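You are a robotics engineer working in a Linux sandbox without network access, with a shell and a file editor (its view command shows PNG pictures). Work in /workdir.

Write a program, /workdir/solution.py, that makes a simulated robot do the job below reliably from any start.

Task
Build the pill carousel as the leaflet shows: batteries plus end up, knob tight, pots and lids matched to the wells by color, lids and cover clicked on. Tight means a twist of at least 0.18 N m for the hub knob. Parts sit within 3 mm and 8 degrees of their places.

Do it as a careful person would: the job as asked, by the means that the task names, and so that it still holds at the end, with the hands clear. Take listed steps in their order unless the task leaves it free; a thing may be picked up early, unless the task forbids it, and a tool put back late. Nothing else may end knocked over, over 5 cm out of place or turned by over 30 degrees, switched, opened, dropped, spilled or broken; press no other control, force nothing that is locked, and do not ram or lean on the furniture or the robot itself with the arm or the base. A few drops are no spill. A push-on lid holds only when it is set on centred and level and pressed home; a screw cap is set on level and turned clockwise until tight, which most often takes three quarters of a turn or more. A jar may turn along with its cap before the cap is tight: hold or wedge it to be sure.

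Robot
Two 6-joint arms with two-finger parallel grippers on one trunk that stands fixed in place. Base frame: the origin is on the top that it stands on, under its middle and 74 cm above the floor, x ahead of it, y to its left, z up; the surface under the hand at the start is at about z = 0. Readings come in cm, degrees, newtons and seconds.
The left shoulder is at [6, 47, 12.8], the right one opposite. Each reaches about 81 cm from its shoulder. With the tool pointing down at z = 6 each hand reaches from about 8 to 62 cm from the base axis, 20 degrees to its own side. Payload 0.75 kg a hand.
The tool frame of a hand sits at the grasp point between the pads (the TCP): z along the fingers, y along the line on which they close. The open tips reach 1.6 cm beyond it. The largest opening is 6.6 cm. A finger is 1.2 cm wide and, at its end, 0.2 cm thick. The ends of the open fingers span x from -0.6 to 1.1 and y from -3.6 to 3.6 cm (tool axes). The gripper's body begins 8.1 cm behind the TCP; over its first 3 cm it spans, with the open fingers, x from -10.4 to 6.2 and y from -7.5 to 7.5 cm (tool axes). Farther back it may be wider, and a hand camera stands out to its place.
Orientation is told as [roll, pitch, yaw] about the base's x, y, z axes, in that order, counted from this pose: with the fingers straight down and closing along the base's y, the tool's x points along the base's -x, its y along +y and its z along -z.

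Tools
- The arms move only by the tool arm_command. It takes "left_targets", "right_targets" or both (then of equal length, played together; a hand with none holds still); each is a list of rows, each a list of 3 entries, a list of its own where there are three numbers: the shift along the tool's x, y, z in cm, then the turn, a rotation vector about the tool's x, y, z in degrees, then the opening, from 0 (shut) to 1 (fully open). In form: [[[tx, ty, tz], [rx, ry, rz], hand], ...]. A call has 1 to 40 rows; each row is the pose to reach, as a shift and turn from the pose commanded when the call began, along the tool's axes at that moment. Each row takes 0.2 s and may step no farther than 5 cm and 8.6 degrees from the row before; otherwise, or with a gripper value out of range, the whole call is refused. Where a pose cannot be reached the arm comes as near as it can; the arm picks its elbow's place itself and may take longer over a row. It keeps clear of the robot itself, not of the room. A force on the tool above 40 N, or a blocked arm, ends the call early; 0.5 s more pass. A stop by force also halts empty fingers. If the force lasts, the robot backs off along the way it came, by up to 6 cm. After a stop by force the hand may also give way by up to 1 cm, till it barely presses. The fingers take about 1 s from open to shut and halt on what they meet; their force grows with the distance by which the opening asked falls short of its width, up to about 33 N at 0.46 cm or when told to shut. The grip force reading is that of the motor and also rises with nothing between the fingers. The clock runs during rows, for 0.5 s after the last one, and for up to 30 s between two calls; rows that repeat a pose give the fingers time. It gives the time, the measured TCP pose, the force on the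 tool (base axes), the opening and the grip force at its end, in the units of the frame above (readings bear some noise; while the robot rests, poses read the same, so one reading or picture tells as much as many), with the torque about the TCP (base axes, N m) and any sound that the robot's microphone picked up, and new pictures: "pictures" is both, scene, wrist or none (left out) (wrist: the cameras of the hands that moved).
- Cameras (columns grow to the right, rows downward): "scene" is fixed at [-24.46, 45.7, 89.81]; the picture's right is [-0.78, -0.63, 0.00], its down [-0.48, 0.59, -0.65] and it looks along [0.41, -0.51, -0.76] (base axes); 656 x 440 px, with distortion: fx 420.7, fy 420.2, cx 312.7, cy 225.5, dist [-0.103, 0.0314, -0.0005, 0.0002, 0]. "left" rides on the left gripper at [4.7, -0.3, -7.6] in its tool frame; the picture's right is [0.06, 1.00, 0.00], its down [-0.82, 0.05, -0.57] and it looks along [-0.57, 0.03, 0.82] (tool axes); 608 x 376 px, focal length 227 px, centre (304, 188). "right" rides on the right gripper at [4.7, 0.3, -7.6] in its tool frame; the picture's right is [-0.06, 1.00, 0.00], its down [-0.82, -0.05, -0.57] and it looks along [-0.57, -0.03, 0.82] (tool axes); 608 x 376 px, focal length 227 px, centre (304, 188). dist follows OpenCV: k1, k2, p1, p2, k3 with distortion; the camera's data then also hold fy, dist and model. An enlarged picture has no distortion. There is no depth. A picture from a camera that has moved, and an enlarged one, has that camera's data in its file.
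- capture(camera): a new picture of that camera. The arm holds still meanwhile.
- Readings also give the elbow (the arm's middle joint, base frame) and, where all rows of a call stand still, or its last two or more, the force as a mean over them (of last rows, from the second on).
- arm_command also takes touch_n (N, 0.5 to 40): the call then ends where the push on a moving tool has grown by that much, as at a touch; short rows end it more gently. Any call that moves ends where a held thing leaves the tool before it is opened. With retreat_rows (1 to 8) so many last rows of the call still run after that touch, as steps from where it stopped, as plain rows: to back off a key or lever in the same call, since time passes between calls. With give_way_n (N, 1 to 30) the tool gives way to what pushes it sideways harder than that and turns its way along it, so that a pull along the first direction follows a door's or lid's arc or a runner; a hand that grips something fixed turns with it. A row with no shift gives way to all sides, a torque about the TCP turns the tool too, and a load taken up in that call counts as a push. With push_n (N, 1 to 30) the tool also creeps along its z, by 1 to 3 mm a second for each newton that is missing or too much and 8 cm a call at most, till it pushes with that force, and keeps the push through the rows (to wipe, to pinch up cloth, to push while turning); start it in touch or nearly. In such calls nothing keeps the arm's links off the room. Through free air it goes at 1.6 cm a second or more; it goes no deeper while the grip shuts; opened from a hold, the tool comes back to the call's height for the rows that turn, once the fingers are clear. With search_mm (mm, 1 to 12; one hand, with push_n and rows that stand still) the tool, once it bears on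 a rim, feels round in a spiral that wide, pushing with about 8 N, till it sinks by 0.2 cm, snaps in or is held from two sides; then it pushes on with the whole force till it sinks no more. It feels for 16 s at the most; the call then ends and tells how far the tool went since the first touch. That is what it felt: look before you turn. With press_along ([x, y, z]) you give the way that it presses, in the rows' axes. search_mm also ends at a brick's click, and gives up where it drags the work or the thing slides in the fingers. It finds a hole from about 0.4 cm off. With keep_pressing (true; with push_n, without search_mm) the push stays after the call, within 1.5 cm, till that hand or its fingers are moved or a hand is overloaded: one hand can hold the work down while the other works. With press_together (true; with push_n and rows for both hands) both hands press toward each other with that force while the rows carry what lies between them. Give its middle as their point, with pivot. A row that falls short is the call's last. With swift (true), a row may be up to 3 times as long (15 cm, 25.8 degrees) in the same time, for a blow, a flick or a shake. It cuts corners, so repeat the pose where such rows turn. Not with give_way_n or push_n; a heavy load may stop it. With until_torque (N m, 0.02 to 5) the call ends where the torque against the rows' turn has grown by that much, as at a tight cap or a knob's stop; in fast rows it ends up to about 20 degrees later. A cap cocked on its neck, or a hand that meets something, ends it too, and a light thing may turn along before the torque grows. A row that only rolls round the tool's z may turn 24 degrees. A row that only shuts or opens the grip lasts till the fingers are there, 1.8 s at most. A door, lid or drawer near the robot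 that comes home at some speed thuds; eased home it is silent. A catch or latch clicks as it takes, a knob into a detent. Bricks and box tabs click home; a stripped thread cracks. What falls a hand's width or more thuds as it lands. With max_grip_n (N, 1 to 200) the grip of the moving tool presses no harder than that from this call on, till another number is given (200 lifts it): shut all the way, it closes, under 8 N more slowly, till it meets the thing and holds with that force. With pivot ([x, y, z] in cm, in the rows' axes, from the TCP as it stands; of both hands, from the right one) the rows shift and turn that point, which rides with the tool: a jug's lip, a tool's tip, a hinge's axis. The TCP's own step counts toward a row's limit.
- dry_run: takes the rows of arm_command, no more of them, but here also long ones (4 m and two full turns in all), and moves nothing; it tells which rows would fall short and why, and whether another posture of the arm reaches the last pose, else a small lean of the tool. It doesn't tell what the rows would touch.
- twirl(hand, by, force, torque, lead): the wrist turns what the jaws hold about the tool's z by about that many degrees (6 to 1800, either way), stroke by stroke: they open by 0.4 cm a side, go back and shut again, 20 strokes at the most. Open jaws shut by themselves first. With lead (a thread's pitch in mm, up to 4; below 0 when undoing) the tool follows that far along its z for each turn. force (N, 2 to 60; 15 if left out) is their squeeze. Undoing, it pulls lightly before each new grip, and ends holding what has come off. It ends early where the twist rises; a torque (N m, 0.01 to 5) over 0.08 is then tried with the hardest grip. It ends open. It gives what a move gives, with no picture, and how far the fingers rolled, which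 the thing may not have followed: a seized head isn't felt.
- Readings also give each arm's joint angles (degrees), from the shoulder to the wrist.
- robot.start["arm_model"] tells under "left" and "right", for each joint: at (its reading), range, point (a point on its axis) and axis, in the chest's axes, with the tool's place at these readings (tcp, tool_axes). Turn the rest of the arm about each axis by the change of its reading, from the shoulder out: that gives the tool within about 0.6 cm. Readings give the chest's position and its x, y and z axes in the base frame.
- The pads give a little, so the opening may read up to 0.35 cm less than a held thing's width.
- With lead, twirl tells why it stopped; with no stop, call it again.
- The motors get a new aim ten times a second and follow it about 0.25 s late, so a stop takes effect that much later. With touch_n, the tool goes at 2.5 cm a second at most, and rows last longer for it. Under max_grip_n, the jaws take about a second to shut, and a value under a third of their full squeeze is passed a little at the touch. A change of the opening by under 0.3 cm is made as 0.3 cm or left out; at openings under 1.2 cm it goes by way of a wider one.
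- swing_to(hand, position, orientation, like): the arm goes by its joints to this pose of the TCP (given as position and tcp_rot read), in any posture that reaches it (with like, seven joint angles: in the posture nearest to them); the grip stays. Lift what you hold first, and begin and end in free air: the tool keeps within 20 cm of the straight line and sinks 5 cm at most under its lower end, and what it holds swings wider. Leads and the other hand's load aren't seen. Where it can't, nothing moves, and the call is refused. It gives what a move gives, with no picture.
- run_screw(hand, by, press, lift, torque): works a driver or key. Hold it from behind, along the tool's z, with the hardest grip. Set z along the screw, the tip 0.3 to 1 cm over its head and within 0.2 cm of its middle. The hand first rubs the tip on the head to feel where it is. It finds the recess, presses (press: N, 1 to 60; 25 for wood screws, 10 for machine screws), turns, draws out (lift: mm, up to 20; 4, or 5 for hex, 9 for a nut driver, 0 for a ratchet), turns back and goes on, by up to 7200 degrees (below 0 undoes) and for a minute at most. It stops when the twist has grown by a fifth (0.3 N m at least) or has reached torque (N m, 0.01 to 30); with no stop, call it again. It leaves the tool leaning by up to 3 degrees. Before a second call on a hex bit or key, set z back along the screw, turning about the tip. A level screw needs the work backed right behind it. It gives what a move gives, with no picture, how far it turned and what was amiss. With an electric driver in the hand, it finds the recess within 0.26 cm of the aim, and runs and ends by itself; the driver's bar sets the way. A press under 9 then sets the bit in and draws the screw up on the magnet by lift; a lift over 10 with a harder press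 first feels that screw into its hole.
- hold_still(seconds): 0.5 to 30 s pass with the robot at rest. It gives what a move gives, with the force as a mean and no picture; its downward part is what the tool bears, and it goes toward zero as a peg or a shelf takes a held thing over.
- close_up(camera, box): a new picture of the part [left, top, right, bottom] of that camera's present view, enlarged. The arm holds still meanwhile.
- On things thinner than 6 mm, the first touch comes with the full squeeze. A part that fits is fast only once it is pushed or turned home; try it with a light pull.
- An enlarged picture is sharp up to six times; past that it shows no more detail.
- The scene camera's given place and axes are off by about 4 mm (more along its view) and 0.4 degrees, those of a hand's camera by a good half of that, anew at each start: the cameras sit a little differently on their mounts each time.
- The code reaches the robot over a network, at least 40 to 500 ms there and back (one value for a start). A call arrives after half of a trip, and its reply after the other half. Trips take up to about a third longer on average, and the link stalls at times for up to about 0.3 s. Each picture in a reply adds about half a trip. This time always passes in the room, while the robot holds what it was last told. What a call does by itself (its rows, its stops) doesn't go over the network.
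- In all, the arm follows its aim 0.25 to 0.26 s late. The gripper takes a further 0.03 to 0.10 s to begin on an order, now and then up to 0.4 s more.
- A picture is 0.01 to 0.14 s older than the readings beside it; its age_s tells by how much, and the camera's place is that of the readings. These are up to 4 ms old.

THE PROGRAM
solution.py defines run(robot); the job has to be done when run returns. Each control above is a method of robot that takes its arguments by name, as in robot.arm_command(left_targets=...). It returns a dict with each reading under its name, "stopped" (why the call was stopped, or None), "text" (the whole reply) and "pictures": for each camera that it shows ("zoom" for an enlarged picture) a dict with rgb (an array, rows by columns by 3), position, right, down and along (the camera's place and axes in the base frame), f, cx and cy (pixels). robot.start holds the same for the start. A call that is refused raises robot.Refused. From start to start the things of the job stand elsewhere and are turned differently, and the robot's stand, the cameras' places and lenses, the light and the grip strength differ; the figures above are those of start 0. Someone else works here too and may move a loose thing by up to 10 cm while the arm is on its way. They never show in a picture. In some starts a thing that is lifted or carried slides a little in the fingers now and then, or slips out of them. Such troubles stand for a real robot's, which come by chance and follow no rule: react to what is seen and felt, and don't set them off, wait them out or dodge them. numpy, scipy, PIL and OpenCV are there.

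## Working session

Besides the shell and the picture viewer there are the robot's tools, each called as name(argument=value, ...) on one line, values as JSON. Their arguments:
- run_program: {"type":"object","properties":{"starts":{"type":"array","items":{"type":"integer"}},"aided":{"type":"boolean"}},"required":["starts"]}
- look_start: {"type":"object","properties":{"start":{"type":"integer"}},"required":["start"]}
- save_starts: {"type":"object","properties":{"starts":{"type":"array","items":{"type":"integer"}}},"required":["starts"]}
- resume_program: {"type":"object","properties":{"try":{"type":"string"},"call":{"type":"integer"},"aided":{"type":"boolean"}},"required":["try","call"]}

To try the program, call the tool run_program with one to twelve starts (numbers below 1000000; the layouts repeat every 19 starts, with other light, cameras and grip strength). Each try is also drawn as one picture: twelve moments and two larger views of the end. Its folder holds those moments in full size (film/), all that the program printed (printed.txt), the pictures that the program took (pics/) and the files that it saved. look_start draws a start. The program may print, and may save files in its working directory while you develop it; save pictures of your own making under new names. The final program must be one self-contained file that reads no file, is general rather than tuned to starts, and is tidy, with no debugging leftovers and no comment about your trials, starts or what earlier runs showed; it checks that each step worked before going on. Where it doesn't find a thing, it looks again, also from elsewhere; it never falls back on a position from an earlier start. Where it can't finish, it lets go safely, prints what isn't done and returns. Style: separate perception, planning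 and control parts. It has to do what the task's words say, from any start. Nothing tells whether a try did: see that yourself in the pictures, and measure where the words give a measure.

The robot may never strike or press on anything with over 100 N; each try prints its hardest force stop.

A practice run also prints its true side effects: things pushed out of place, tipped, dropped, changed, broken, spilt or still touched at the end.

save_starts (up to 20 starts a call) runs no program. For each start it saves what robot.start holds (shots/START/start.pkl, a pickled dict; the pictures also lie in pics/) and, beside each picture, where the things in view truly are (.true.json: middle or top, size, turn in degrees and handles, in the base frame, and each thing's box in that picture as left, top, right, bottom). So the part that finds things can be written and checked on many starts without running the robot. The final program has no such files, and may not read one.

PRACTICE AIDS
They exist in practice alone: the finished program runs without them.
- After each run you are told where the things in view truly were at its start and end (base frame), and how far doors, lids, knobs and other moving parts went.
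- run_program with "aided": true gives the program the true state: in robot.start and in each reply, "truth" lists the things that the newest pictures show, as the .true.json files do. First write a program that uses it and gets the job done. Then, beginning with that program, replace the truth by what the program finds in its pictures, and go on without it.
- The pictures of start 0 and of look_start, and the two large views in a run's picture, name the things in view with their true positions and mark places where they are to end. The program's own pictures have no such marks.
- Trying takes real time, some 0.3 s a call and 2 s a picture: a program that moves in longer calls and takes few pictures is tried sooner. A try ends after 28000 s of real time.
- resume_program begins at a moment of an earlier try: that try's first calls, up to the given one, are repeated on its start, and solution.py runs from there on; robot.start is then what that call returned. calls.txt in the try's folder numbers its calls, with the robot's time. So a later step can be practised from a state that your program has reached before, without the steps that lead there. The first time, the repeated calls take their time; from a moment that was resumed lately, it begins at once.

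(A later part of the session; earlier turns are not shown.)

```bash
cd /workdir && cat src/d_fit.py src/c_parts.py
```

```text
# ======================================================================================
# Perception: fitting a shape's edges to a picture.
# ======================================================================================

TABLE_DEPTH, TABLE_SIDE = 72.0, 72.0
VAGUE, RESTING, FIRM = (6, 6, 6, 2, 2, 2), (1.5, 1.5, 4, 1.5, 1.5, 0.4), (0.6, 0.6, 2, 0.3, 0.3, 0.15)


class View:
    """A picture without distortion, and the camera that took it; `cast` is how that camera renders white."""

    def __init__(self, picture, source=None, gap=None):
        self.source, self.gap = source, gap
        self.rgb = np.ascontiguousarray(picture['rgb'])
        self.f, self.centre = picture['f'], np.array([picture['cx'], picture['cy']])
        self.height, self.width = self.rgb.shape[:2]
        axes = np.array([picture['right'], picture['down'], picture['along']], float).T
        self.read_camera = pose(Rotation.from_matrix(axes).as_matrix(), picture['position'])
        self.camera = self.read_camera
        self.blockers, self.cast = [], np.ones(3)

    @property
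    @functools.lru_cache(maxsize=1)
    def lab(self):
        return cv2.cvtColor(self.rgb.astype(np.float32) / 255, cv2.COLOR_RGB2Lab)

    @property
    @functools.lru_cache(maxsize=1)
    def smooth(self):
        return cv2.GaussianBlur(self.lab, (0, 0), 0.8)

    @property
    def eye(self):
        return self.camera[:3, 3]

    def project(self, points):
        local = carry(inverse(self.camera), points)
        return self.centre + self.f * local[..., :2] / np.maximum(local[..., 2:], 0.1)

    def inside(self, pixels, border=2):
        return np.all((pixels > border) & (pixels < np.array([self.width, self.height]) - border), -1)

    def pixel_size(self, point):
        return max(carry(inverse(self.camera), point)[2], 1.0) / self.f

    def sample(self, image, pixels):
        grid = (np.asarray(pixels) - 0.5).astype(np.float32).reshape(len(pixels), -1, 2)
        values = cv2.remap(image, grid, None, cv2.INTER_LINEAR, borderMode=cv2.BORDER_REPLICATE)
        return values.reshape(*np.shape(pixels)[:-1], *image.shape[2:])

    def shows(self, points, others=()):
        """Which points lie in the picture and behind none of the (shape, pose) pairs."""
        seen = self.inside(self.project(points))
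        for shape, frame in itertools.chain(self.blockers, others):
            if seen.any():
                back = inverse(frame)
                seen[seen] = ~shape.hides(carry(back, points[seen]), carry(back, self.eye), 0.08)
        return seen

    @functools.lru_cache(maxsize=5)
    def edge_maps(self, scale):
        """For each of eight directions, how strong an edge runs that way within `scale` pixels."""
        small = cv2.resize(self.lab, None, fx=1 / scale, fy=1 / scale, interpolation=cv2.INTER_AREA)
        small = cv2.GaussianBlur(small, (0, 0), 0.6)
        gx, gy = (cv2.Sobel(small, cv2.CV_32F, *order) / 8 for order in ((1, 0), (0, 1)))
        xx, yy, xy = (gx * gx).sum(2), (gy * gy).sum(2), (gx * gy).sum(2)
        power = np.sqrt((xx - yy) ** 2 + 4 * xy ** 2)
        normal = 0.5 * np.arctan2(2 * xy, xx - yy)
        strength = power / (power + 9)
        maps = [strength * np.exp(4 * (np.cos(2 * (normal - k * np.pi / 8)) - 1)) for k in range(8)]
        maps = [cv2.GaussianBlur(m.astype(np.float32), (0, 0), 0.7) for m in maps]
        maps = [m - 0.7 * cv2.blur(m, (11, 11)) for m in maps]
        return np.pad(np.array(maps), ((0, 0), (1, 1), (1, 1)))

    def edge_strength(self, x, y, depth, directions, scale):
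        """The edge maps at points that are given in the camera's axes."""
        maps, zoom = self.edge_maps(scale), np.float32(self.f / scale) / np.maximum(depth, np.float32(0.1))
        columns = np.clip(np.float32(self.centre[0] / scale + 1) + x * zoom, 0, maps.shape[2] - 1).astype(np.int32)
        rows = np.clip(np.float32(self.centre[1] / scale + 1) + y * zoom, 0, maps.shape[1] - 1).astype(np.int32)
        return maps[directions, rows, columns]

    def has_edges(self, points, pixels):
        """Which points are in sight and have a fair share of edges within so many pixels."""
        strong = (self.edge_maps(2).max(0) > 0.2).astype(np.float32)
        size = int(pixels * 1.3) | 1
        near = cv2.blur(strong, (size, size)) * size
        return self.shows(points) & (self.sample(near, self.project(points) / 2 + 1) > 2.5)


class Fit:
    """A pose, the share of the shape's visible edges that the picture bears out, and the pose's information."""

    def __init__(self, frame, support=0.0, count=0, information=None):
        self.pose, self.support, self.count, self.information = frame, support, count, information


def visible_edges(view, shape, frame, others=(), spacing=4.0):
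    """The shape's edge points that the view shows, their pixels and the edges' normals in the picture."""
    eye = carry(inverse(frame), view.eye)
    local, along = shape.edges(eye, max(spacing * view.pixel_size(frame[:3, 3]), 0.05))
    keep = ~shape.hides(local, eye)
    keep[keep] = view.shows(carry(frame, local[keep]), others)
    local, along = local[keep], along[keep]
    pixels = view.project(carry(frame, local))
    tangents = unit(view.project(carry(frame, local + 0.01 * along)) - pixels + 1e-12)
    return local, pixels, np.c_[-tangents[:, 1], tangents[:, 0]]


def edge_candidates(view, pixels, normals, reach):
    """Along each normal: where edges of that direction lie and how much each one counts."""
    steps = np.arange(-reach - 1, reach + 1.01, 0.5)
    line = pixels[:, None] + steps[None, :, None] * normals[:, None]
    aside = np.c_[normals[:, 1], -normals[:, 0]][:, None]
    left, middle, right = (view.sample(view.smooth, line + k * aside) for k in (-1.2, 0, 1.2))
    profile = (left + middle + right) / 3
    across = np.linalg.norm(profile[:, 2:] - profile[:, :-2], axis=2)
    along = np.linalg.norm(right - left, axis=2)[:, 1:-1] / 2.4
    before, peak, after = across[:, :-2], across[:, 1:-1], across[:, 2:]
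    is_edge = (peak > before) & (peak >= after) & (peak > 1.0) & (along[:, 1:-1] < 0.5 * peak + 0.3)
    offsets = steps[2:-2] + 0.25 * (before - after) / np.minimum(before - 2 * peak + after, -1e-6)
    return np.where(is_edge, offsets, 0), is_edge * peak ** 2 / (peak ** 2 + 6)


def refine(view, shape, frame, slack, others=(), reach=5.0, prior=None):
    """Pull the shape's edges onto the picture's.

    `slack` holds the standard deviations (three turns, three shifts, base axes) of the pose about `prior`.
    """
    prior = frame if prior is None else prior
    stiffness = np.diag(1 / np.square(slack))
    support, count, information = 0.0, 0, np.zeros((6, 6))
    grain = max(1.0, 0.025 / view.pixel_size(frame[:3, 3]))
    for width in grain * np.geomspace(reach / 2, 0.6, 6):
        local, pixels, normals = visible_edges(view, shape, frame, others)
        count = len(local)
        if count < 10:
            return Fit(frame)
        offsets, weights = edge_candidates(view, pixels, normals, math.ceil(3 * width))
        for _ in range(3):
            points = carry(frame, local)
            now = view.project(points)
            misses = offsets - ((now - pixels) * normals).sum(1)[:, None]
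            likely = weights * np.exp(-0.5 * (misses / width) ** 2)
            total = likely.sum(1)
            miss = (likely * misses).sum(1) / np.maximum(total, 1e-9)
            trust = weights.max(1) * total / (total + 0.15)
            pull = np.stack([((view.project(points + 1e-3 * axis) - now) * normals).sum(1) / 1e-3
                             for axis in np.eye(3)], 1)
            jacobian = np.c_[np.radians(np.cross(points - frame[:3, 3], pull)), pull]
            information = jacobian.T @ (jacobian * trust[:, None]) / (1 + width) ** 2
            strain = np.r_[turn_vector(frame[:3, :3] @ prior[:3, :3].T), frame[:3, 3] - prior[:3, 3]]
            step = np.linalg.solve(information + stiffness,
                                   jacobian.T @ (trust * miss) / (1 + width) ** 2 - stiffness @ strain)
            frame = pose(turn(step[:3]) @ frame[:3, :3], frame[:3, 3] + step[3:])
        support = float((weights * np.exp(-0.5 * (misses / (0.9 * grain)) ** 2)).max(1).mean())
    return Fit(frame, support, count, information)


def sweep(view, shape, frame, radius, others=(), keep=3):
    """The best matches of the shape within `radius` cm of its pose, across the line of sight."""
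    middle = frame[:3, 3]
    sight = unit(middle - view.eye)
    span = np.linalg.norm(middle - view.eye)
    pixel = view.pixel_size(middle)
    scale = int(np.clip(round(radius / pixel / 25), 1, 4))
    local, _, normals = visible_edges(view, shape, frame, others, 2.5 * scale)
    if len(local) < 10:
        return []
    chosen = np.linspace(0, len(local) - 1, min(len(local), 250)).astype(int)
    bins = np.round(np.arctan2(normals[chosen, 1], normals[chosen, 0]) * 8 / np.pi).astype(int) % 8
    side = unit(np.cross(view.camera[:3, 1], sight))
    steps = np.arange(-radius, radius + 1e-6, scale * pixel)
    grid = np.stack(np.meshgrid(steps, steps), -1).reshape(-1, 2)
    swings = turn(np.degrees(grid / span) @ np.array([side, np.cross(sight, side)]))
    rays = (carry(frame, local[chosen]) - view.eye).T.astype(np.float32)
    seen = (view.camera[:3, :3].T @ swings).astype(np.float32) @ rays
    scores = view.edge_strength(seen[:, 0], seen[:, 1], seen[:, 2], bins, scale).mean(1).reshape(len(steps), len(steps))
    peaks = np.flatnonzero(scores >= cv2.dilate(scores, np.ones((5, 5))))
    best = peaks[np.argsort(-scores.flat[peaks])[:keep]]
    return [(scores.flat[k], pose(swings[k] @ frame[:3, :3], view.eye + swings[k] @ (middle - view.eye)), scale)
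            for k in best]


def match(view, shape, frames, radius, slack, others=()):
    """The best fit of the shape within `radius` cm of any of these poses."""
    starts = sorted(((*start, frame) for frame in frames for start in sweep(view, shape, frame, radius, others)),
                    key=lambda start: -start[0])
    fits = [polish(view, shape, start, scale, slack, others, frame) for score, start, scale, frame in starts[:3]
            if score > 0.7 * starts[0][0]]
    return max(fits, key=lambda fit: fit.support, default=Fit(frames[0]))


def polish(view, shape, frame, scale, slack, others=(), prior=None):
    prior = frame if prior is None else prior
    rough = refine(view, shape, frame, slack, others, 2.5 * scale + 2, prior)
    return refine(view, shape, rough.pose, slack, others, 3.0, prior)


def verify(view, shape, frame, others=(), strays=(), margin=0.07):
    """A fit that keeps close to the pose unless a free one is better by the margin, and whether it did keep close.

    If neither is good, free ones are also begun from the stray poses; these must be better by twice the margin.
    """
    firm = match(view, shape, [frame], 0.5, FIRM, others)
    free = polish(view, shape, firm.pose, 1, VAGUE, others)
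    if len(strays) and max(firm.support, free.support) < 0.55:
        stray = match(view, shape, strays, 1.0, VAGUE, others)
        free = stray if stray.support > max(firm.support + 2 * margin, free.support) else free
    note('     verify firm', firm.support, 'free', free.support)  #dev
    return (free, False) if free.support > firm.support + margin else (firm, True)


def share_in_sight(view, shape, frame, others=()):
    """How much shows of those edges that face the camera."""
    eye = carry(inverse(frame), view.eye)
    local, _ = shape.edges(eye, 0.5)
    return float(view.shows(carry(frame, local[~shape.hides(local, eye)]), others).mean())


def comb(view, kind, attitude, is_free, keep):
    """The best matches of a resting part anywhere on the free table."""
    tile, period = max(8.0, 1.5 * kind.radius), 360 if is_lying(attitude) else kind.period or 1
    found = []
    for x, y in itertools.product(np.arange(tile / 2, TABLE_DEPTH, tile),
                                  np.arange(tile / 2 - TABLE_SIDE, TABLE_SIDE, tile)):
        middle = np.array([x, y, attitude[2, 3]])
        pixel = view.pixel_size(middle)
        if not 8 < kind.radius / pixel < view.width or not view.inside(view.project(middle), -0.7 * tile / pixel):
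            continue
        scale = int(np.clip(kind.radius / pixel / 15, 2, 5))
        steps = np.arange(-tile / 2, tile / 2, scale * pixel)
        shifts = np.c_[np.stack(np.meshgrid(steps, steps), -1).reshape(-1, 2), np.zeros(len(steps) ** 2)]
        likely = is_free(middle + shifts) & view.has_edges(middle + shifts + UP * kind.height / 2, kind.radius / pixel)
        for yaw in np.arange(0, period, max(3.0, min(12.0, 60 * scale * pixel / kind.radius))) if likely.any() else ():
            frame = standing(x, y, 0, yaw) @ attitude
            if kind is LEAFLET and (abs(wrap(yaw)) > 45 or x < 30):
                continue
            scores = np.zeros((len(steps), len(steps)), np.float32)
            scores.flat[likely] = match_scores(view, kind.shape, frame, shifts[likely], scale)
            peaks = np.flatnonzero((scores >= cv2.dilate(scores, np.ones((7, 7)))) & (scores > 0.12))
            peaks = peaks[np.argsort(-scores.flat[peaks])[:3]]
            found += [(scores.flat[k], shifted(frame, shifts[k]), scale) for k in peaks]
    best = []
    for _, frame, scale in sorted(found, key=lambda match: -match[0]):
        if len(best) < keep and all(distance(frame, other) > 1.5 or abs(wrap(yaw_of(frame) - yaw_of(other))) > 25
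                                    for other, _ in best):
            best.append((frame, scale))
    return best


def match_scores(view, shape, frame, shifts, scale):
    """How well the picture's edges match the shape's, for each shift of its pose."""
    eye = carry(inverse(frame), view.eye)
    local, along = shape.edges(eye, 2.5 * scale * view.pixel_size(frame[:3, 3]))
    chosen = np.flatnonzero(~shape.hides(local, eye))
    chosen = chosen[::1 + len(chosen) // 100]
    if not len(chosen):
        return 0
    points = carry(frame, local[chosen])
    tangents = view.project(points + 0.01 * along[chosen] @ frame[:3, :3].T) - view.project(points)
    bins = np.round(np.arctan2(tangents[:, 0], -tangents[:, 1]) * 8 / np.pi).astype(int) % 8
    moves = (shifts @ view.camera[:3, :3]).astype(np.float32)
    seen = moves[:, None] + carry(inverse(view.camera), points).astype(np.float32)
    return view.edge_strength(seen[..., 0], seen[..., 1], seen[..., 2], bins, scale).mean(1)


def tint(view, points):
    """Hue, saturation and brightness of the more colourful half of these points, or None if there are too few."""
    if len(points) < 4:
        return None
    rgb = (view.sample(view.rgb, view.project(points)) / (255 * view.cast)).astype(np.float32)
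    saturation = np.ptp(rgb, axis=1) / (rgb.max(1) + 0.1)
    middle = np.median(rgb[saturation >= np.median(saturation)], axis=0)
    return cv2.cvtColor(middle[None, None], cv2.COLOR_RGB2HSV)[0, 0]


def visible_skin(view, kind, frame, others=()):
    """Points on what shows of a part, a little inside its outline."""
    skin = kind.skin[~kind.shape.hides(kind.skin, carry(inverse(frame), view.eye))]
    return carry(frame, skin[view.shows(carry(frame, skin), others)] * [0.8, 0.8, 1])


def skin_tint(view, kind, frame, others=()):
    return tint(view, visible_skin(view, kind, frame, others))


# ======================================================================================
# The parts. Each has its origin in the middle of its underside; the base has it under the pin.
# ======================================================================================

COLOURS = ('red', 'orange', 'yellow', 'green', 'blue', 'purple', 'pink')
WELLS = {colour: 6.4 * spin(2, -90 - k * 360 / 7)[:2, 0] for k, colour in enumerate(COLOURS)}
CELL_HOLES = ((13.72, -1.9), (13.72, 1.9))
DECK, HOLDER_TOP, PIN_TOP, WELL_FLOOR, WELL_RIM = 2.2, 4.39, 7.0, 0.35, 1.6


def circle(radius, z, at=(0, 0), count=24):
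    a = np.linspace(0, 2 * np.pi, count, endpoint=False)
    return np.c_[at[0] + radius * np.cos(a), at[1] + radius * np.sin(a), np.full(count, z)]


def base_shape():
    shape = Shape().solid_tube(0, 10.29, 0, DECK).ring(10.3, 1.79).ring(10.3, DECK).ring(10.3, 0)
    shape.solid_box([8, -5, 0], [16.7, 5, DECK]).solid_box([-4.4, -13.5, 0], [4.4, -8, DECK])
    shape.box([11.73, -4, DECK], [15.72, 4, HOLDER_TOP])
    shape.solid_tube(0, 0.39, DECK, PIN_TOP).wall(0.39, DECK, 6.0).ring(0.39, DECK)
    for hole in CELL_HOLES:
        shape.ring(1.367, HOLDER_TOP, hole)
    for y in (-12.9, -10.92):
        shape.line([-3.6, y, DECK], [0.2, y, DECK])
    for x in (-3.92, 0.5):
        shape.line([x, -12.6, DECK], [x, -11.2, DECK])
    return shape


def wheel_shape():
    shape = Shape().solid_tube(0.95, 9.8, 0, WELL_FLOOR).ring(9.8, WELL_FLOOR).tube(0.95, 1.58, WELL_FLOOR, 3.6)
    for well in WELLS.values():
        shape.tube(2.03, 2.25, WELL_FLOOR, WELL_RIM, well).ring(2.03, WELL_FLOOR, well)
    return shape


def pot_shape():
    shape = Shape().solid_tube(1.58, 1.87, 0, 3.38).solid_tube(0, 1.8, 0, 0.3).wall(1.87, 0.5, 3.38)
    return shape.ring(1.87, 3.38).ring(1.58, 3.38).ring(1.82, 0)


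def capped(radius, shoulder_z, top_radius, height, hem=0.0):
    """A drum whose flat top is a little narrower than its wall."""
    shape = Shape().solid_tube(0, radius, 0, shoulder_z).solid_tube(0, top_radius, 0, height)
    return shape.wall(radius, hem, shoulder_z).ring(radius, hem).ring(top_radius, height)


def leaflet_shape():
    """The folded card, with the origin in the middle of its front foot and x pointing behind it."""
    face = [(0, -21, 0), (0, 21, 0), (15, 21, 26), (15, -21, 26)]
    shape = Shape().solid_hull(face + [(19, -21, 0), (19, 21, 0)])
    for a, b in zip(face, face[1:] + face[:1]):
        shape.line(a, b)
    return shape


@dataclass(eq=False, repr=False)
class Kind:
    name: str
    shape: Shape
    radius: float
    height: float
    skin: np.ndarray
    period: float = 0.0
    width: float = 0.0
    bite: float = 0.0
    tilt_doubt: float = 0.8
    size_doubt: float = 0.008
    least_merit: float = 0.55
    topples: bool = False

    @property
    def lying(self):
        return pose(turn([0, 90, 0]), [-self.height / 2, 0, self.radius])

    @property
    def attitudes(self):
        return (UPRIGHT, self.lying) if self.topples else (UPRIGHT,)


BASE = Kind('base', base_shape(), 10.3, PIN_TOP, circle(7, DECK), period=360, tilt_doubt=0.3, size_doubt=0.003,
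            least_merit=0.5)
WHEEL = Kind('wheel', wheel_shape(), 9.8, 3.6, circle(3.2, WELL_FLOOR), period=360 / 7, width=3.16, bite=1.8,
             tilt_doubt=0.3, size_doubt=0.002, least_merit=0.5)
COVER = Kind('cover', Shape().box([-2.355, -4.36, 0], [2.355, 4.36, 4.47]), 5.0, 4.47, circle(1.8, 4.47), period=180,
             width=4.71, bite=2.0)
BATTERY = Kind('battery', capped(1.3, 4.7, 1.22, 4.83, 0.12).ring(1.3, 3.3).ring(0.34, 4.97), 1.3, 5.0,
               np.r_[circle(0.8, 4.84), circle(1.3, 4.0)], width=2.6, bite=2.0, least_merit=0.52, topples=True)
BUSHING = Kind('bushing', Shape().tube(0.54, 0.9, 0, 3.8), 0.9, 3.8, np.r_[circle(0.72, 3.8), circle(0.9, 2.5)],
               width=1.8, bite=1.8, least_merit=0.5, topples=True)
KNOB = Kind('knob', capped(1.71, 1.32, 1.62, 1.66), 1.72, 1.9, circle(1.2, 1.8), width=3.42, bite=1.5)
POT = Kind('pot', pot_shape(), 1.9, 3.38, np.r_[circle(1.73, 3.38), circle(1.87, 2.5), circle(1.58, 2.7)],
           width=3.75, bite=1.6, topples=True)
LID = Kind('lid', capped(2.22, 0.95, 2.09, 1.25).ring(2.22, 0.82), 2.25, 1.25,
           np.r_[circle(1.85, 1.25), circle(2.22, 0.5)], width=4.42, bite=0.95)
LEAFLET = Kind('leaflet', leaflet_shape(), 28.0, 26.0,
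               np.array([[15 * s, y, 26 * s] for s in (0.2, 0.5, 0.8) for y in range(-18, 19, 4)]),
               period=360, least_merit=0.4)


@dataclass(eq=False, repr=False)
class Part:
    """`state` is one of lost, loose, held and fitted; `attitude` is the pose on the carrier apart from x, y and yaw."""
    kind: Kind
    colour: str = ''
    state: str = 'lost'
    carrier: 'Part' = None
    attitude: np.ndarray = None

    def __str__(self):
        return f'{self.colour} {self.kind.name}'.strip()

    @property
    def stack(self):
        """This part and all those that carry it."""
        return [self, *self.carrier.stack] if self.carrier else [self]


@dataclass
class Seat:
    """Where a part belongs on its carrier.

    The part passes over everything at the height `clear` above it and has to be in line within `tolerance` at `mouth`.
    The `marks` are the parts by which the camera finds the seat.
    """
    carrier: Part
    offset: np.ndarray
    clear: float
    mouth: float
    tolerance: float
    marks: tuple
```

```bash
cd /workdir && cat src/e_belief.py src/a_geometry.py; cat tools/dev.py; cat exp/drop.py
```

```text
# ======================================================================================
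# Perception: one Kalman filter for the arms' errors, the cameras' mounts and the parts' places.
# ======================================================================================

GATE = 7.0


class Belief:
    """An arm's state is its joints' offsets and sag and its camera's turn and shift; a part's is x, y, yaw."""

    ARM_DOUBT = [1.0, 1.0, 1.0, 2.5, 2.5, 4.0] + [0, 0.3, 0.3, 0, 0.8, 0] + [0.2] * 3 + [0.17] * 3
    SCENE_DOUBT = [0.35] * 3 + [0.5] * 3

    def __init__(self):
        self.mean, self.spread, self.slots = np.zeros(0), np.zeros((0, 0)), {}
        for hand in SIDES:
            self.reset(hand, np.zeros(len(self.ARM_DOUBT)), self.ARM_DOUBT)
        self.reset('scene', np.zeros(6), self.SCENE_DOUBT)

    def reset(self, key, mean, doubt):
        if key not in self.slots:
            self.slots[key] = np.arange(len(mean)) + len(self.mean)
            self.mean, self.spread = np.pad(self.mean, (0, len(mean))), np.pad(self.spread, (0, len(mean)))
        slot = self.slots[key]
        self.mean[slot] = mean
        self.spread[slot] = self.spread[:, slot] = 0
        self.loosen(key, doubt)

    def loosen(self, key, doubt):
        self.spread[self.slots[key], self.slots[key]] += np.square(doubt)

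    def state(self, key):
        return self.mean[self.slots[key]]

    def joint_error(self, hand, joints):
        state = self.state(hand)
        return state[:6] + state[6:12] * gravity_load(hand, joints)

    def true_tool(self, hand, read):
        joints = joints_for(hand, read)
        return tool_at(hand, joints + self.joint_error(hand, joints)) @ inverse(tool_at(hand, joints)) @ read

    def read_joints(self, hand, tool):
        joints = joints_for(hand, tool)
        return joints - self.joint_error(hand, joints)

    def mount(self, hand):
        state = self.state(hand)
        return pose(turn(state[12:15]) @ MOUNTS[hand][:3, :3], MOUNTS[hand][:3, 3] + state[15:])

    def camera(self, source, read_camera):
        if source in SIDES:
            return self.true_tool(source, read_camera @ inverse(MOUNTS[source])) @ self.mount(source)
        state = self.state(source)
        return pose(turn(state[:3]) @ read_camera[:3, :3], read_camera[:3, 3] + state[3:])

    def place(self, part, frame, doubt=1.0, carrier=None):
        """Start afresh on a part that rests at this pose; from now on it moves with its carrier, if it has one."""
        frame = inverse(self.pose_of(carrier)) @ frame if carrier else frame
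        part.carrier, part.attitude = carrier, inverse(standing(*frame[:2, 3], 0, yaw_of(frame))) @ frame
        self.reset(part, [*frame[:2, 3], yaw_of(frame)], [doubt, doubt, 10 * doubt])

    def pose_of(self, part):
        x, y, yaw = self.state(part)
        return (self.pose_of(part.carrier) if part.carrier else UPRIGHT) @ standing(x, y, 0, yaw) @ part.attitude

    def unsettle(self, part, shift):
        """Allow that a part's stack has shifted by about so much, and that its members have moved within their play."""
        for member in part.stack:
            self.loosen(member, [0.03, 0.03, 0.8] if member.carrier else [shift, shift, 0.15 + shift])

    def update(self, keys, expect, fit, noise):
        """Take in a fitted pose unless it is too surprising; returns by how many deviations it was."""
        def miss():
            expected = expect()
            return np.r_[turn_vector(fit.pose[:3, :3] @ expected[:3, :3].T), fit.pose[:3, 3] - expected[:3, 3]]

        residual, jacobian = miss(), np.zeros((6, len(self.mean)))
        for index in np.concatenate([self.slots[key] for key in keys]):
            self.mean[index] += 1e-3
            jacobian[:, index] = (residual - miss()) / 1e-3
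            self.mean[index] -= 1e-3
        noise = noise + 4 * np.linalg.inv(fit.information + 1e-5 * np.eye(6))
        weight = np.linalg.inv(jacobian @ self.spread @ jacobian.T + noise)
        surprise = math.sqrt(residual @ weight @ residual)
        if surprise < GATE:
            gain = self.spread @ jacobian.T @ weight / max(1.0, surprise / 4) ** 2
            self.mean += gain @ residual
            self.spread -= gain @ jacobian @ self.spread
            self.spread = (self.spread + self.spread.T) / 2
        return surprise

    def see(self, view, part, fit):
        """Take in a resting part's fit in a view; returns how surprising it was."""
        sight = fit.pose[:3, 3] - view.eye
        noise = np.diag([part.kind.tilt_doubt ** 2] * 3 + [0.02 ** 2] * 3)
        noise[3:, 3:] += np.outer(sight, sight) * part.kind.size_doubt ** 2
        assumed = view.camera
        return self.update((view.source, *part.stack), lambda: assumed @ inverse(
            self.camera(view.source, view.read_camera)) @ self.pose_of(part), fit, noise)
"""Builds the pill carousel: batteries, cover, bushing, wheel and knob, then the pots and their lids by colour.

Perception fits the parts' edges to the pictures and learns the arms' errors along with the parts' places.
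Planning chooses hands, grasps and paths. Control steers the soft joints. The job ties these together:
it checks each step by eye, by feel or by ear, and tries it again when it has gone wrong.
"""
import contextlib
import functools
import itertools
import math
import os
import re
from dataclasses import dataclass

os.environ['OMP_NUM_THREADS'] = os.environ['OPENBLAS_NUM_THREADS'] = '1'  # the matrices are too small for more

import cv2
import numpy as np
from scipy.optimize import linear_sum_assignment
from scipy.spatial import ConvexHull
from scipy.spatial.transform import Rotation

# ======================================================================================
# Geometry. Lengths are in cm, angles in degrees, poses are 4 x 4 matrices.
# ======================================================================================

UP = np.array([0.0, 0.0, 1.0])
UPRIGHT = np.eye(4)
TOOL_DOWN = np.diag([-1.0, 1.0, -1.0])


def pose(rotation=None, position=None):
    matrix = np.eye(4)
    if rotation is not None:
        matrix[:3, :3] = rotation
    if position is not None:
        matrix[:3, 3] = position
    return matrix


def inverse(frame):
    return pose(frame[:3, :3].T, -frame[:3, :3].T @ frame[:3, 3])


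def carry(frame, points):
    return np.asarray(points, float) @ frame[:3, :3].T + frame[:3, 3]


def turn(vector):
    return Rotation.from_rotvec(vector, degrees=True).as_matrix()


def turn_vector(rotation):
    return Rotation.from_matrix(rotation).as_rotvec(degrees=True)


def standing(x, y, z=0.0, yaw=0.0):
    return pose(turn([0, 0, yaw]), [x, y, z])


def shifted(frame, shift):
    return pose(frame[:3, :3], frame[:3, 3] + shift)


def spun(frame, angle):
    """A pose turned about the upright through its origin."""
    return pose(turn([0, 0, angle]) @ frame[:3, :3], frame[:3, 3])


def heading(vector):
    return math.degrees(math.atan2(vector[1], vector[0]))


def is_lying(frame):
    return abs(frame[2, 2]) < 0.7


def yaw_of(frame):
    return heading(frame[:3, 2 if is_lying(frame) else 0])


def tilt_of(frame):
    return angle_between(frame[:3, 2], UP)


def angle_between(a, b):
    return math.degrees(math.atan2(np.linalg.norm(np.cross(a, b)), np.dot(a, b)))


def wrap(angle, period=360.0):
    return (angle + period / 2) % period - period / 2


def unit(vector):
    return vector / np.linalg.norm(vector, axis=-1, keepdims=True)


def distance(a, b):
    """How far apart two poses are, seen from above."""
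    return float(np.linalg.norm(a[:2, 3] - b[:2, 3]))


def angle_apart(a, b):
    return float(np.linalg.norm(turn_vector(b[:3, :3] @ a[:3, :3].T)))


def between(a, b, share):
    rotation = turn(share * turn_vector(b[:3, :3] @ a[:3, :3].T)) @ a[:3, :3]
    return pose(rotation, a[:3, 3] + share * (b[:3, 3] - a[:3, 3]))


def steps_between(a, b, stride, swing=8.0):
    """Poses in a straight line after a, up to and with b, no more than `stride` cm and `swing` degrees apart."""
    count = max(1, math.ceil(max(np.linalg.norm(b[:3, 3] - a[:3, 3]) / stride, angle_apart(a, b) / swing)))
    return [between(a, b, k / count) for k in range(1, count + 1)]


class Shape:
    """A part as upright tubes and convex blocks, with the edges that show in a picture."""

    def __init__(self):
        self.rings, self.walls, self.lines, self.tubes, self.hulls = [], [], [], [], []

    def ring(self, radius, z, at=(0, 0)):
        self.rings.append((*at, radius, z))
        return self

    def wall(self, radius, low, high, at=(0, 0)):
        self.walls.append((*at, radius, low, high))
        return self

    def line(self, a, b):
        self.lines.append((np.array(a, float), np.array(b, float)))
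        return self

    def solid_tube(self, inner, outer, low, high, at=(0, 0)):
        self.tubes.append((*at, inner, outer, low, high))
        return self

    def solid_hull(self, corners):
        self.hulls.append(np.unique(ConvexHull(corners).equations.round(6), axis=0))
        return self

    def solid_box(self, low, high):
        return self.solid_hull(list(itertools.product(*zip(low, high))))

    def tube(self, inner, outer, low, high, at=(0, 0)):
        self.solid_tube(inner, outer, low, high, at).wall(outer, low, high, at)
        self.ring(outer, low, at).ring(outer, high, at)
        return self.ring(inner, high, at) if inner else self

    def box(self, low, high):
        corners = list(itertools.product(*zip(low, high)))
        for a, b in itertools.combinations(corners, 2):
            if sum(i != j for i, j in zip(a, b)) == 1:
                self.line(a, b)
        return self.solid_box(low, high)

    def edges(self, eye, step):
        """Points along the edges, about a step apart, and the edges' directions there."""
        points, directions = [], []
        for x, y, radius, z in self.rings:
            a = np.linspace(0, 2 * np.pi, max(12, int(2 * np.pi * radius / step)), endpoint=False)
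            points.append(np.c_[x + radius * np.cos(a), y + radius * np.sin(a), np.full(len(a), z)])
            directions.append(np.c_[-np.sin(a), np.cos(a), np.zeros(len(a))])
        lines = list(self.lines)
        for x, y, radius, low, high in self.walls:
            away = math.hypot(eye[0] - x, eye[1] - y)
            for side in (-1, 1) if away > 1.3 * radius else ():
                a = math.atan2(eye[1] - y, eye[0] - x) + side * math.acos(radius / away)
                foot = np.array([x + radius * math.cos(a), y + radius * math.sin(a), 0])
                lines.append((foot + low * UP, foot + high * UP))
        for a, b in lines:
            count = max(1, int(np.linalg.norm(b - a) / step))
            points.append(a + np.outer((np.arange(count) + 0.5) / count, b - a))
            directions.append(np.tile(unit(b - a), (count, 1)))
        return np.vstack(points), np.vstack(directions)

    def hides(self, points, eye, margin=-0.02):
        """Which points the solids, grown by the margin, hide from the eye."""
        rays = eye - points
        rays[np.abs(rays) < 1e-9] = 1e-9
        hidden = np.zeros(len(points), bool)
        for x, y, inner, outer, low, high in self.tubes:
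            ends = (np.array([[low - margin], [high + margin]]) - points[:, 2]) / rays[:, 2]
            first, last = np.clip(ends.min(0), 0, 1), np.clip(ends.max(0), 0, 1)
            start, way = points[:, :2] - (x, y), rays[:, :2]
            nearest = np.clip(-(start * way).sum(1) / (way * way).sum(1), first, last)
            away = [np.linalg.norm(start + way * t[:, None], axis=1) for t in (nearest, first, last)]
            hidden |= (last > first) & (away[0] < outer + margin) & (np.maximum(away[1], away[2]) > inner - margin)
        for planes in self.hulls:
            slope = rays @ planes[:, :3].T + 1e-12
            crossing = (margin - points @ planes[:, :3].T - planes[:, 3]) / slope
            way_in, way_out = np.where(slope < 0, crossing, 0), np.where(slope > 0, crossing, 1)
            hidden |= way_out.min(1, initial=1) > way_in.max(1, initial=0)
        return hidden

    def distances(self, points):
        """How far the points are from the solids; below zero inside them."""
        nearest = np.full(len(points), np.inf)
        for x, y, inner, outer, low, high in self.tubes:
            away = np.hypot(points[:, 0] - x, points[:, 1] - y)
            across = np.maximum(away - outer, inner - away) if inner else away - outer
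            along = np.maximum(points[:, 2] - high, low - points[:, 2])
            outside = np.hypot(np.maximum(across, 0), np.maximum(along, 0))
            nearest = np.minimum(nearest, outside + np.minimum(np.maximum(across, along), 0))
        for planes in self.hulls:
            nearest = np.minimum(nearest, (points @ planes[:, :3].T + planes[:, 3]).max(1))
        return nearest
import sys, json, glob, pickle, os, time
import numpy as np, cv2
from PIL import Image
np.set_printoptions(precision=2,suppress=True,linewidth=170)
def loadpic(path):
    path=path.replace('.png','').replace('.json','')
    j=json.load(open(path+'.json')); j['rgb']=np.array(Image.open(path+'.png').convert('RGB')); return j
import types
_m=types.ModuleType('src'); sys.modules['src']=_m; G=_m.__dict__
G['note']=lambda *a:None
def use(ns,letters='abcdefghij'):
    for f in sorted(glob.glob('/workdir/src/*.py')):
        if os.path.basename(f)[0] in letters: exec(compile(open(f).read(),f,'exec'),G)
    ns.update({k:v for k,v in G.items() if not k.startswith('__')})
def draw(view,items,sc=2,others=(),r=12):
    im=cv2.resize(view.rgb,None,fx=sc,fy=sc,interpolation=cv2.INTER_CUBIC)
    cols=[(0,255,0),(255,0,255),(0,255,255),(255,255,0),(255,0,0)]
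    for k,(shape,frame) in enumerate(items):
        _,px,_=G['visible_edges'](view,shape,frame,others)
        for u,v in px: cv2.circle(im,(int((u*sc-.5)*16),int((v*sc-.5)*16)),r,cols[k%5],-1,cv2.LINE_AA,4)
    return im
def label(im,t,y=14,x=3):
    im=np.ascontiguousarray(im); cv2.putText(im,t,(int(x),int(y)),0,.45,(0,0,0),3); cv2.putText(im,t,(int(x),int(y)),0,.45,(255,255,0),1); return im
def mont(ims,cols,out='/workdir/view/a.png'):
    h=max(i.shape[0] for i in ims); w=max(i.shape[1] for i in ims); rows=-(-len(ims)//cols)
    M=np.zeros((rows*h,cols*w,3),np.uint8)
    for k,i in enumerate(ims): M[k//cols*h:k//cols*h+i.shape[0],k%cols*w:k%cols*w+i.shape[1]]=i
    Image.fromarray(M).save(out)
def getviews(run):
    """views of a run; v.call is the call number"""
    L=pickle.load(open(run+'/log.pkl','rb')); files=sorted(f for f in glob.glob(run+'/pics/*.png') if not os.path.basename(f).startswith('000')); out=[]; last=L[0][2]
    files=files[len(files)-sum(len(r.get('pictures',())) for _,_,r in L[1:]):]
    for n,(name,k,r) in enumerate(L[1:],1):
        if 'left_position' in r: last=r
        for cam in r.get('pictures',()):
            f=files.pop(0); h=k.get('camera',cam)
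            v=G['View'](loadpic(f),h); v.name=f.split('/')[-1][:-4]; v.source=h; v.call=n
            if h!='scene':
                v.gap=last[h+'_finger_gap']; v.blockers=[(G['fingers_shape'](v.gap),v.camera@G['inverse'](G['MOUNTS'][h]))]
            out.append(v)
    return out
def plot(curves,w=420,h=260,title=''):
    im=np.full((h,w,3),255,np.uint8); xs=np.concatenate([np.asarray(c[0],float) for c in curves]); ys=np.concatenate([np.asarray(c[1],float) for c in curves])
    x0,x1,y0,y1=xs.min(),xs.max()+1e-6,ys.min(),ys.max()+1e-6; cols=[(200,0,0),(0,130,0),(0,0,220),(200,120,0),(150,0,180),(0,150,150)]
    P=lambda x,y:(int(35+(x-x0)/(x1-x0)*(w-45)),int(h-20-(y-y0)/(y1-y0)*(h-40)))
    if y0<0<y1: cv2.line(im,P(x0,0),P(x1,0),(190,190,190))
    for k,c in enumerate(curves):
        pts=[P(x,y) for x,y in zip(c[0],c[1])]
        for p in pts: cv2.circle(im,p,2,cols[k%6],-1)
        if len(c)<3: cv2.polylines(im,[np.array(pts)],False,cols[k%6],1,cv2.LINE_AA)
    for t,p in ((f'{y1:.2f}',(0,22)),(f'{y0:.2f}',(0,h-20)),(f'{x0:.1f}',(30,h-4)),(f'{x1:.1f}',(w-45,h-4)),(title,(100,12))): cv2.putText(im,t,p,0,.4,(0,0,0),1)
    return im
def calibrated(run):
    """views with the cameras and the world of the checkpoint that follows each"""
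    V=getviews('/workdir/runs/'+run); cks=sorted((int(f.split('_')[-1][:-4]),f) for f in glob.glob(f'/workdir/runs/{run}/ck_*.pkl'))
    first=open(f'/workdir/runs/{run}/notes.txt').readline(); off=int(first.split()[4]) if first.startswith('[0 p0 0s] CHECKPOINT') else 0
    for v in V:
        f=next((f for n,f in cks if n>=v.call+off),cks[-1][1]); v.world=loadworld(f)
        v.camera=v.world.belief.camera(v.source,v.read_camera)
        if v.source!='scene': v.tool=v.camera@G['inverse'](v.world.belief.mount(v.source)); v.blockers=[(G['fingers_shape'](v.gap),v.tool)]
    return V
def loadworld(f):
    state=pickle.load(open(f,'rb')); world=G['World']()
    world.belief.mean, world.belief.spread = state['mean'], state['spread']
    world.belief.slots = {k if isinstance(k, str) else world.parts[k]: v for k, v in state['slots'].items()}
    for part, values in zip(world.parts, state['parts']):
        vars(part).update(values); part.carrier = None if values.get('carrier') is None else world.parts[values['carrier']]
    return world
_plain_pick, _plain_send = Builder.pick, Arm.send
_drop = dict(armed=None, done=set(), rng=None)
_ROWS = (2, 3, 4)


def _pick(self, part):
    _plain_pick(self, part)
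    if _drop['rng'] is None:
        _drop['rng'] = np.random.default_rng(int(self.link.robot.start['pictures']['scene']['rgb'].sum()))
    if part not in _drop['done'] and part.colour in ('', 'green', 'red', 'blue'):
        _drop['done'].add(part)
        _drop['armed'] = part


def _send(self, rows, end, **options):
    part = _drop['armed']
    if part is None or len(rows) < 8:
        return _plain_send(self, rows, end, **options)
    _drop['armed'] = None
    lifts = [(self.aim[:3, :3] @ shift)[2] for shift, _ in rows]
    k = next((i for i, lift in enumerate(lifts) if lift > 1.9), 3) + int(_drop['rng'].integers(0, 2))
    targets = self.targets(rows[:k + 3])
    for row in targets[f'{self.hand}_targets'][k:]:
        row[2] = min((part.kind.width + 1.0) / WIDEST, 1)
    note('INJECT', part, 'row', k, np.round(lifts[:k + 3], 1))
    self.link.call('arm_command', **targets)
    self.aim, self.drift = tool_at(self.hand, self.still(self.joints)), math.inf
    self.set_fingers(0)
    raise Mishap('injected drop')


Builder.pick, Arm.send = _pick, _send
```

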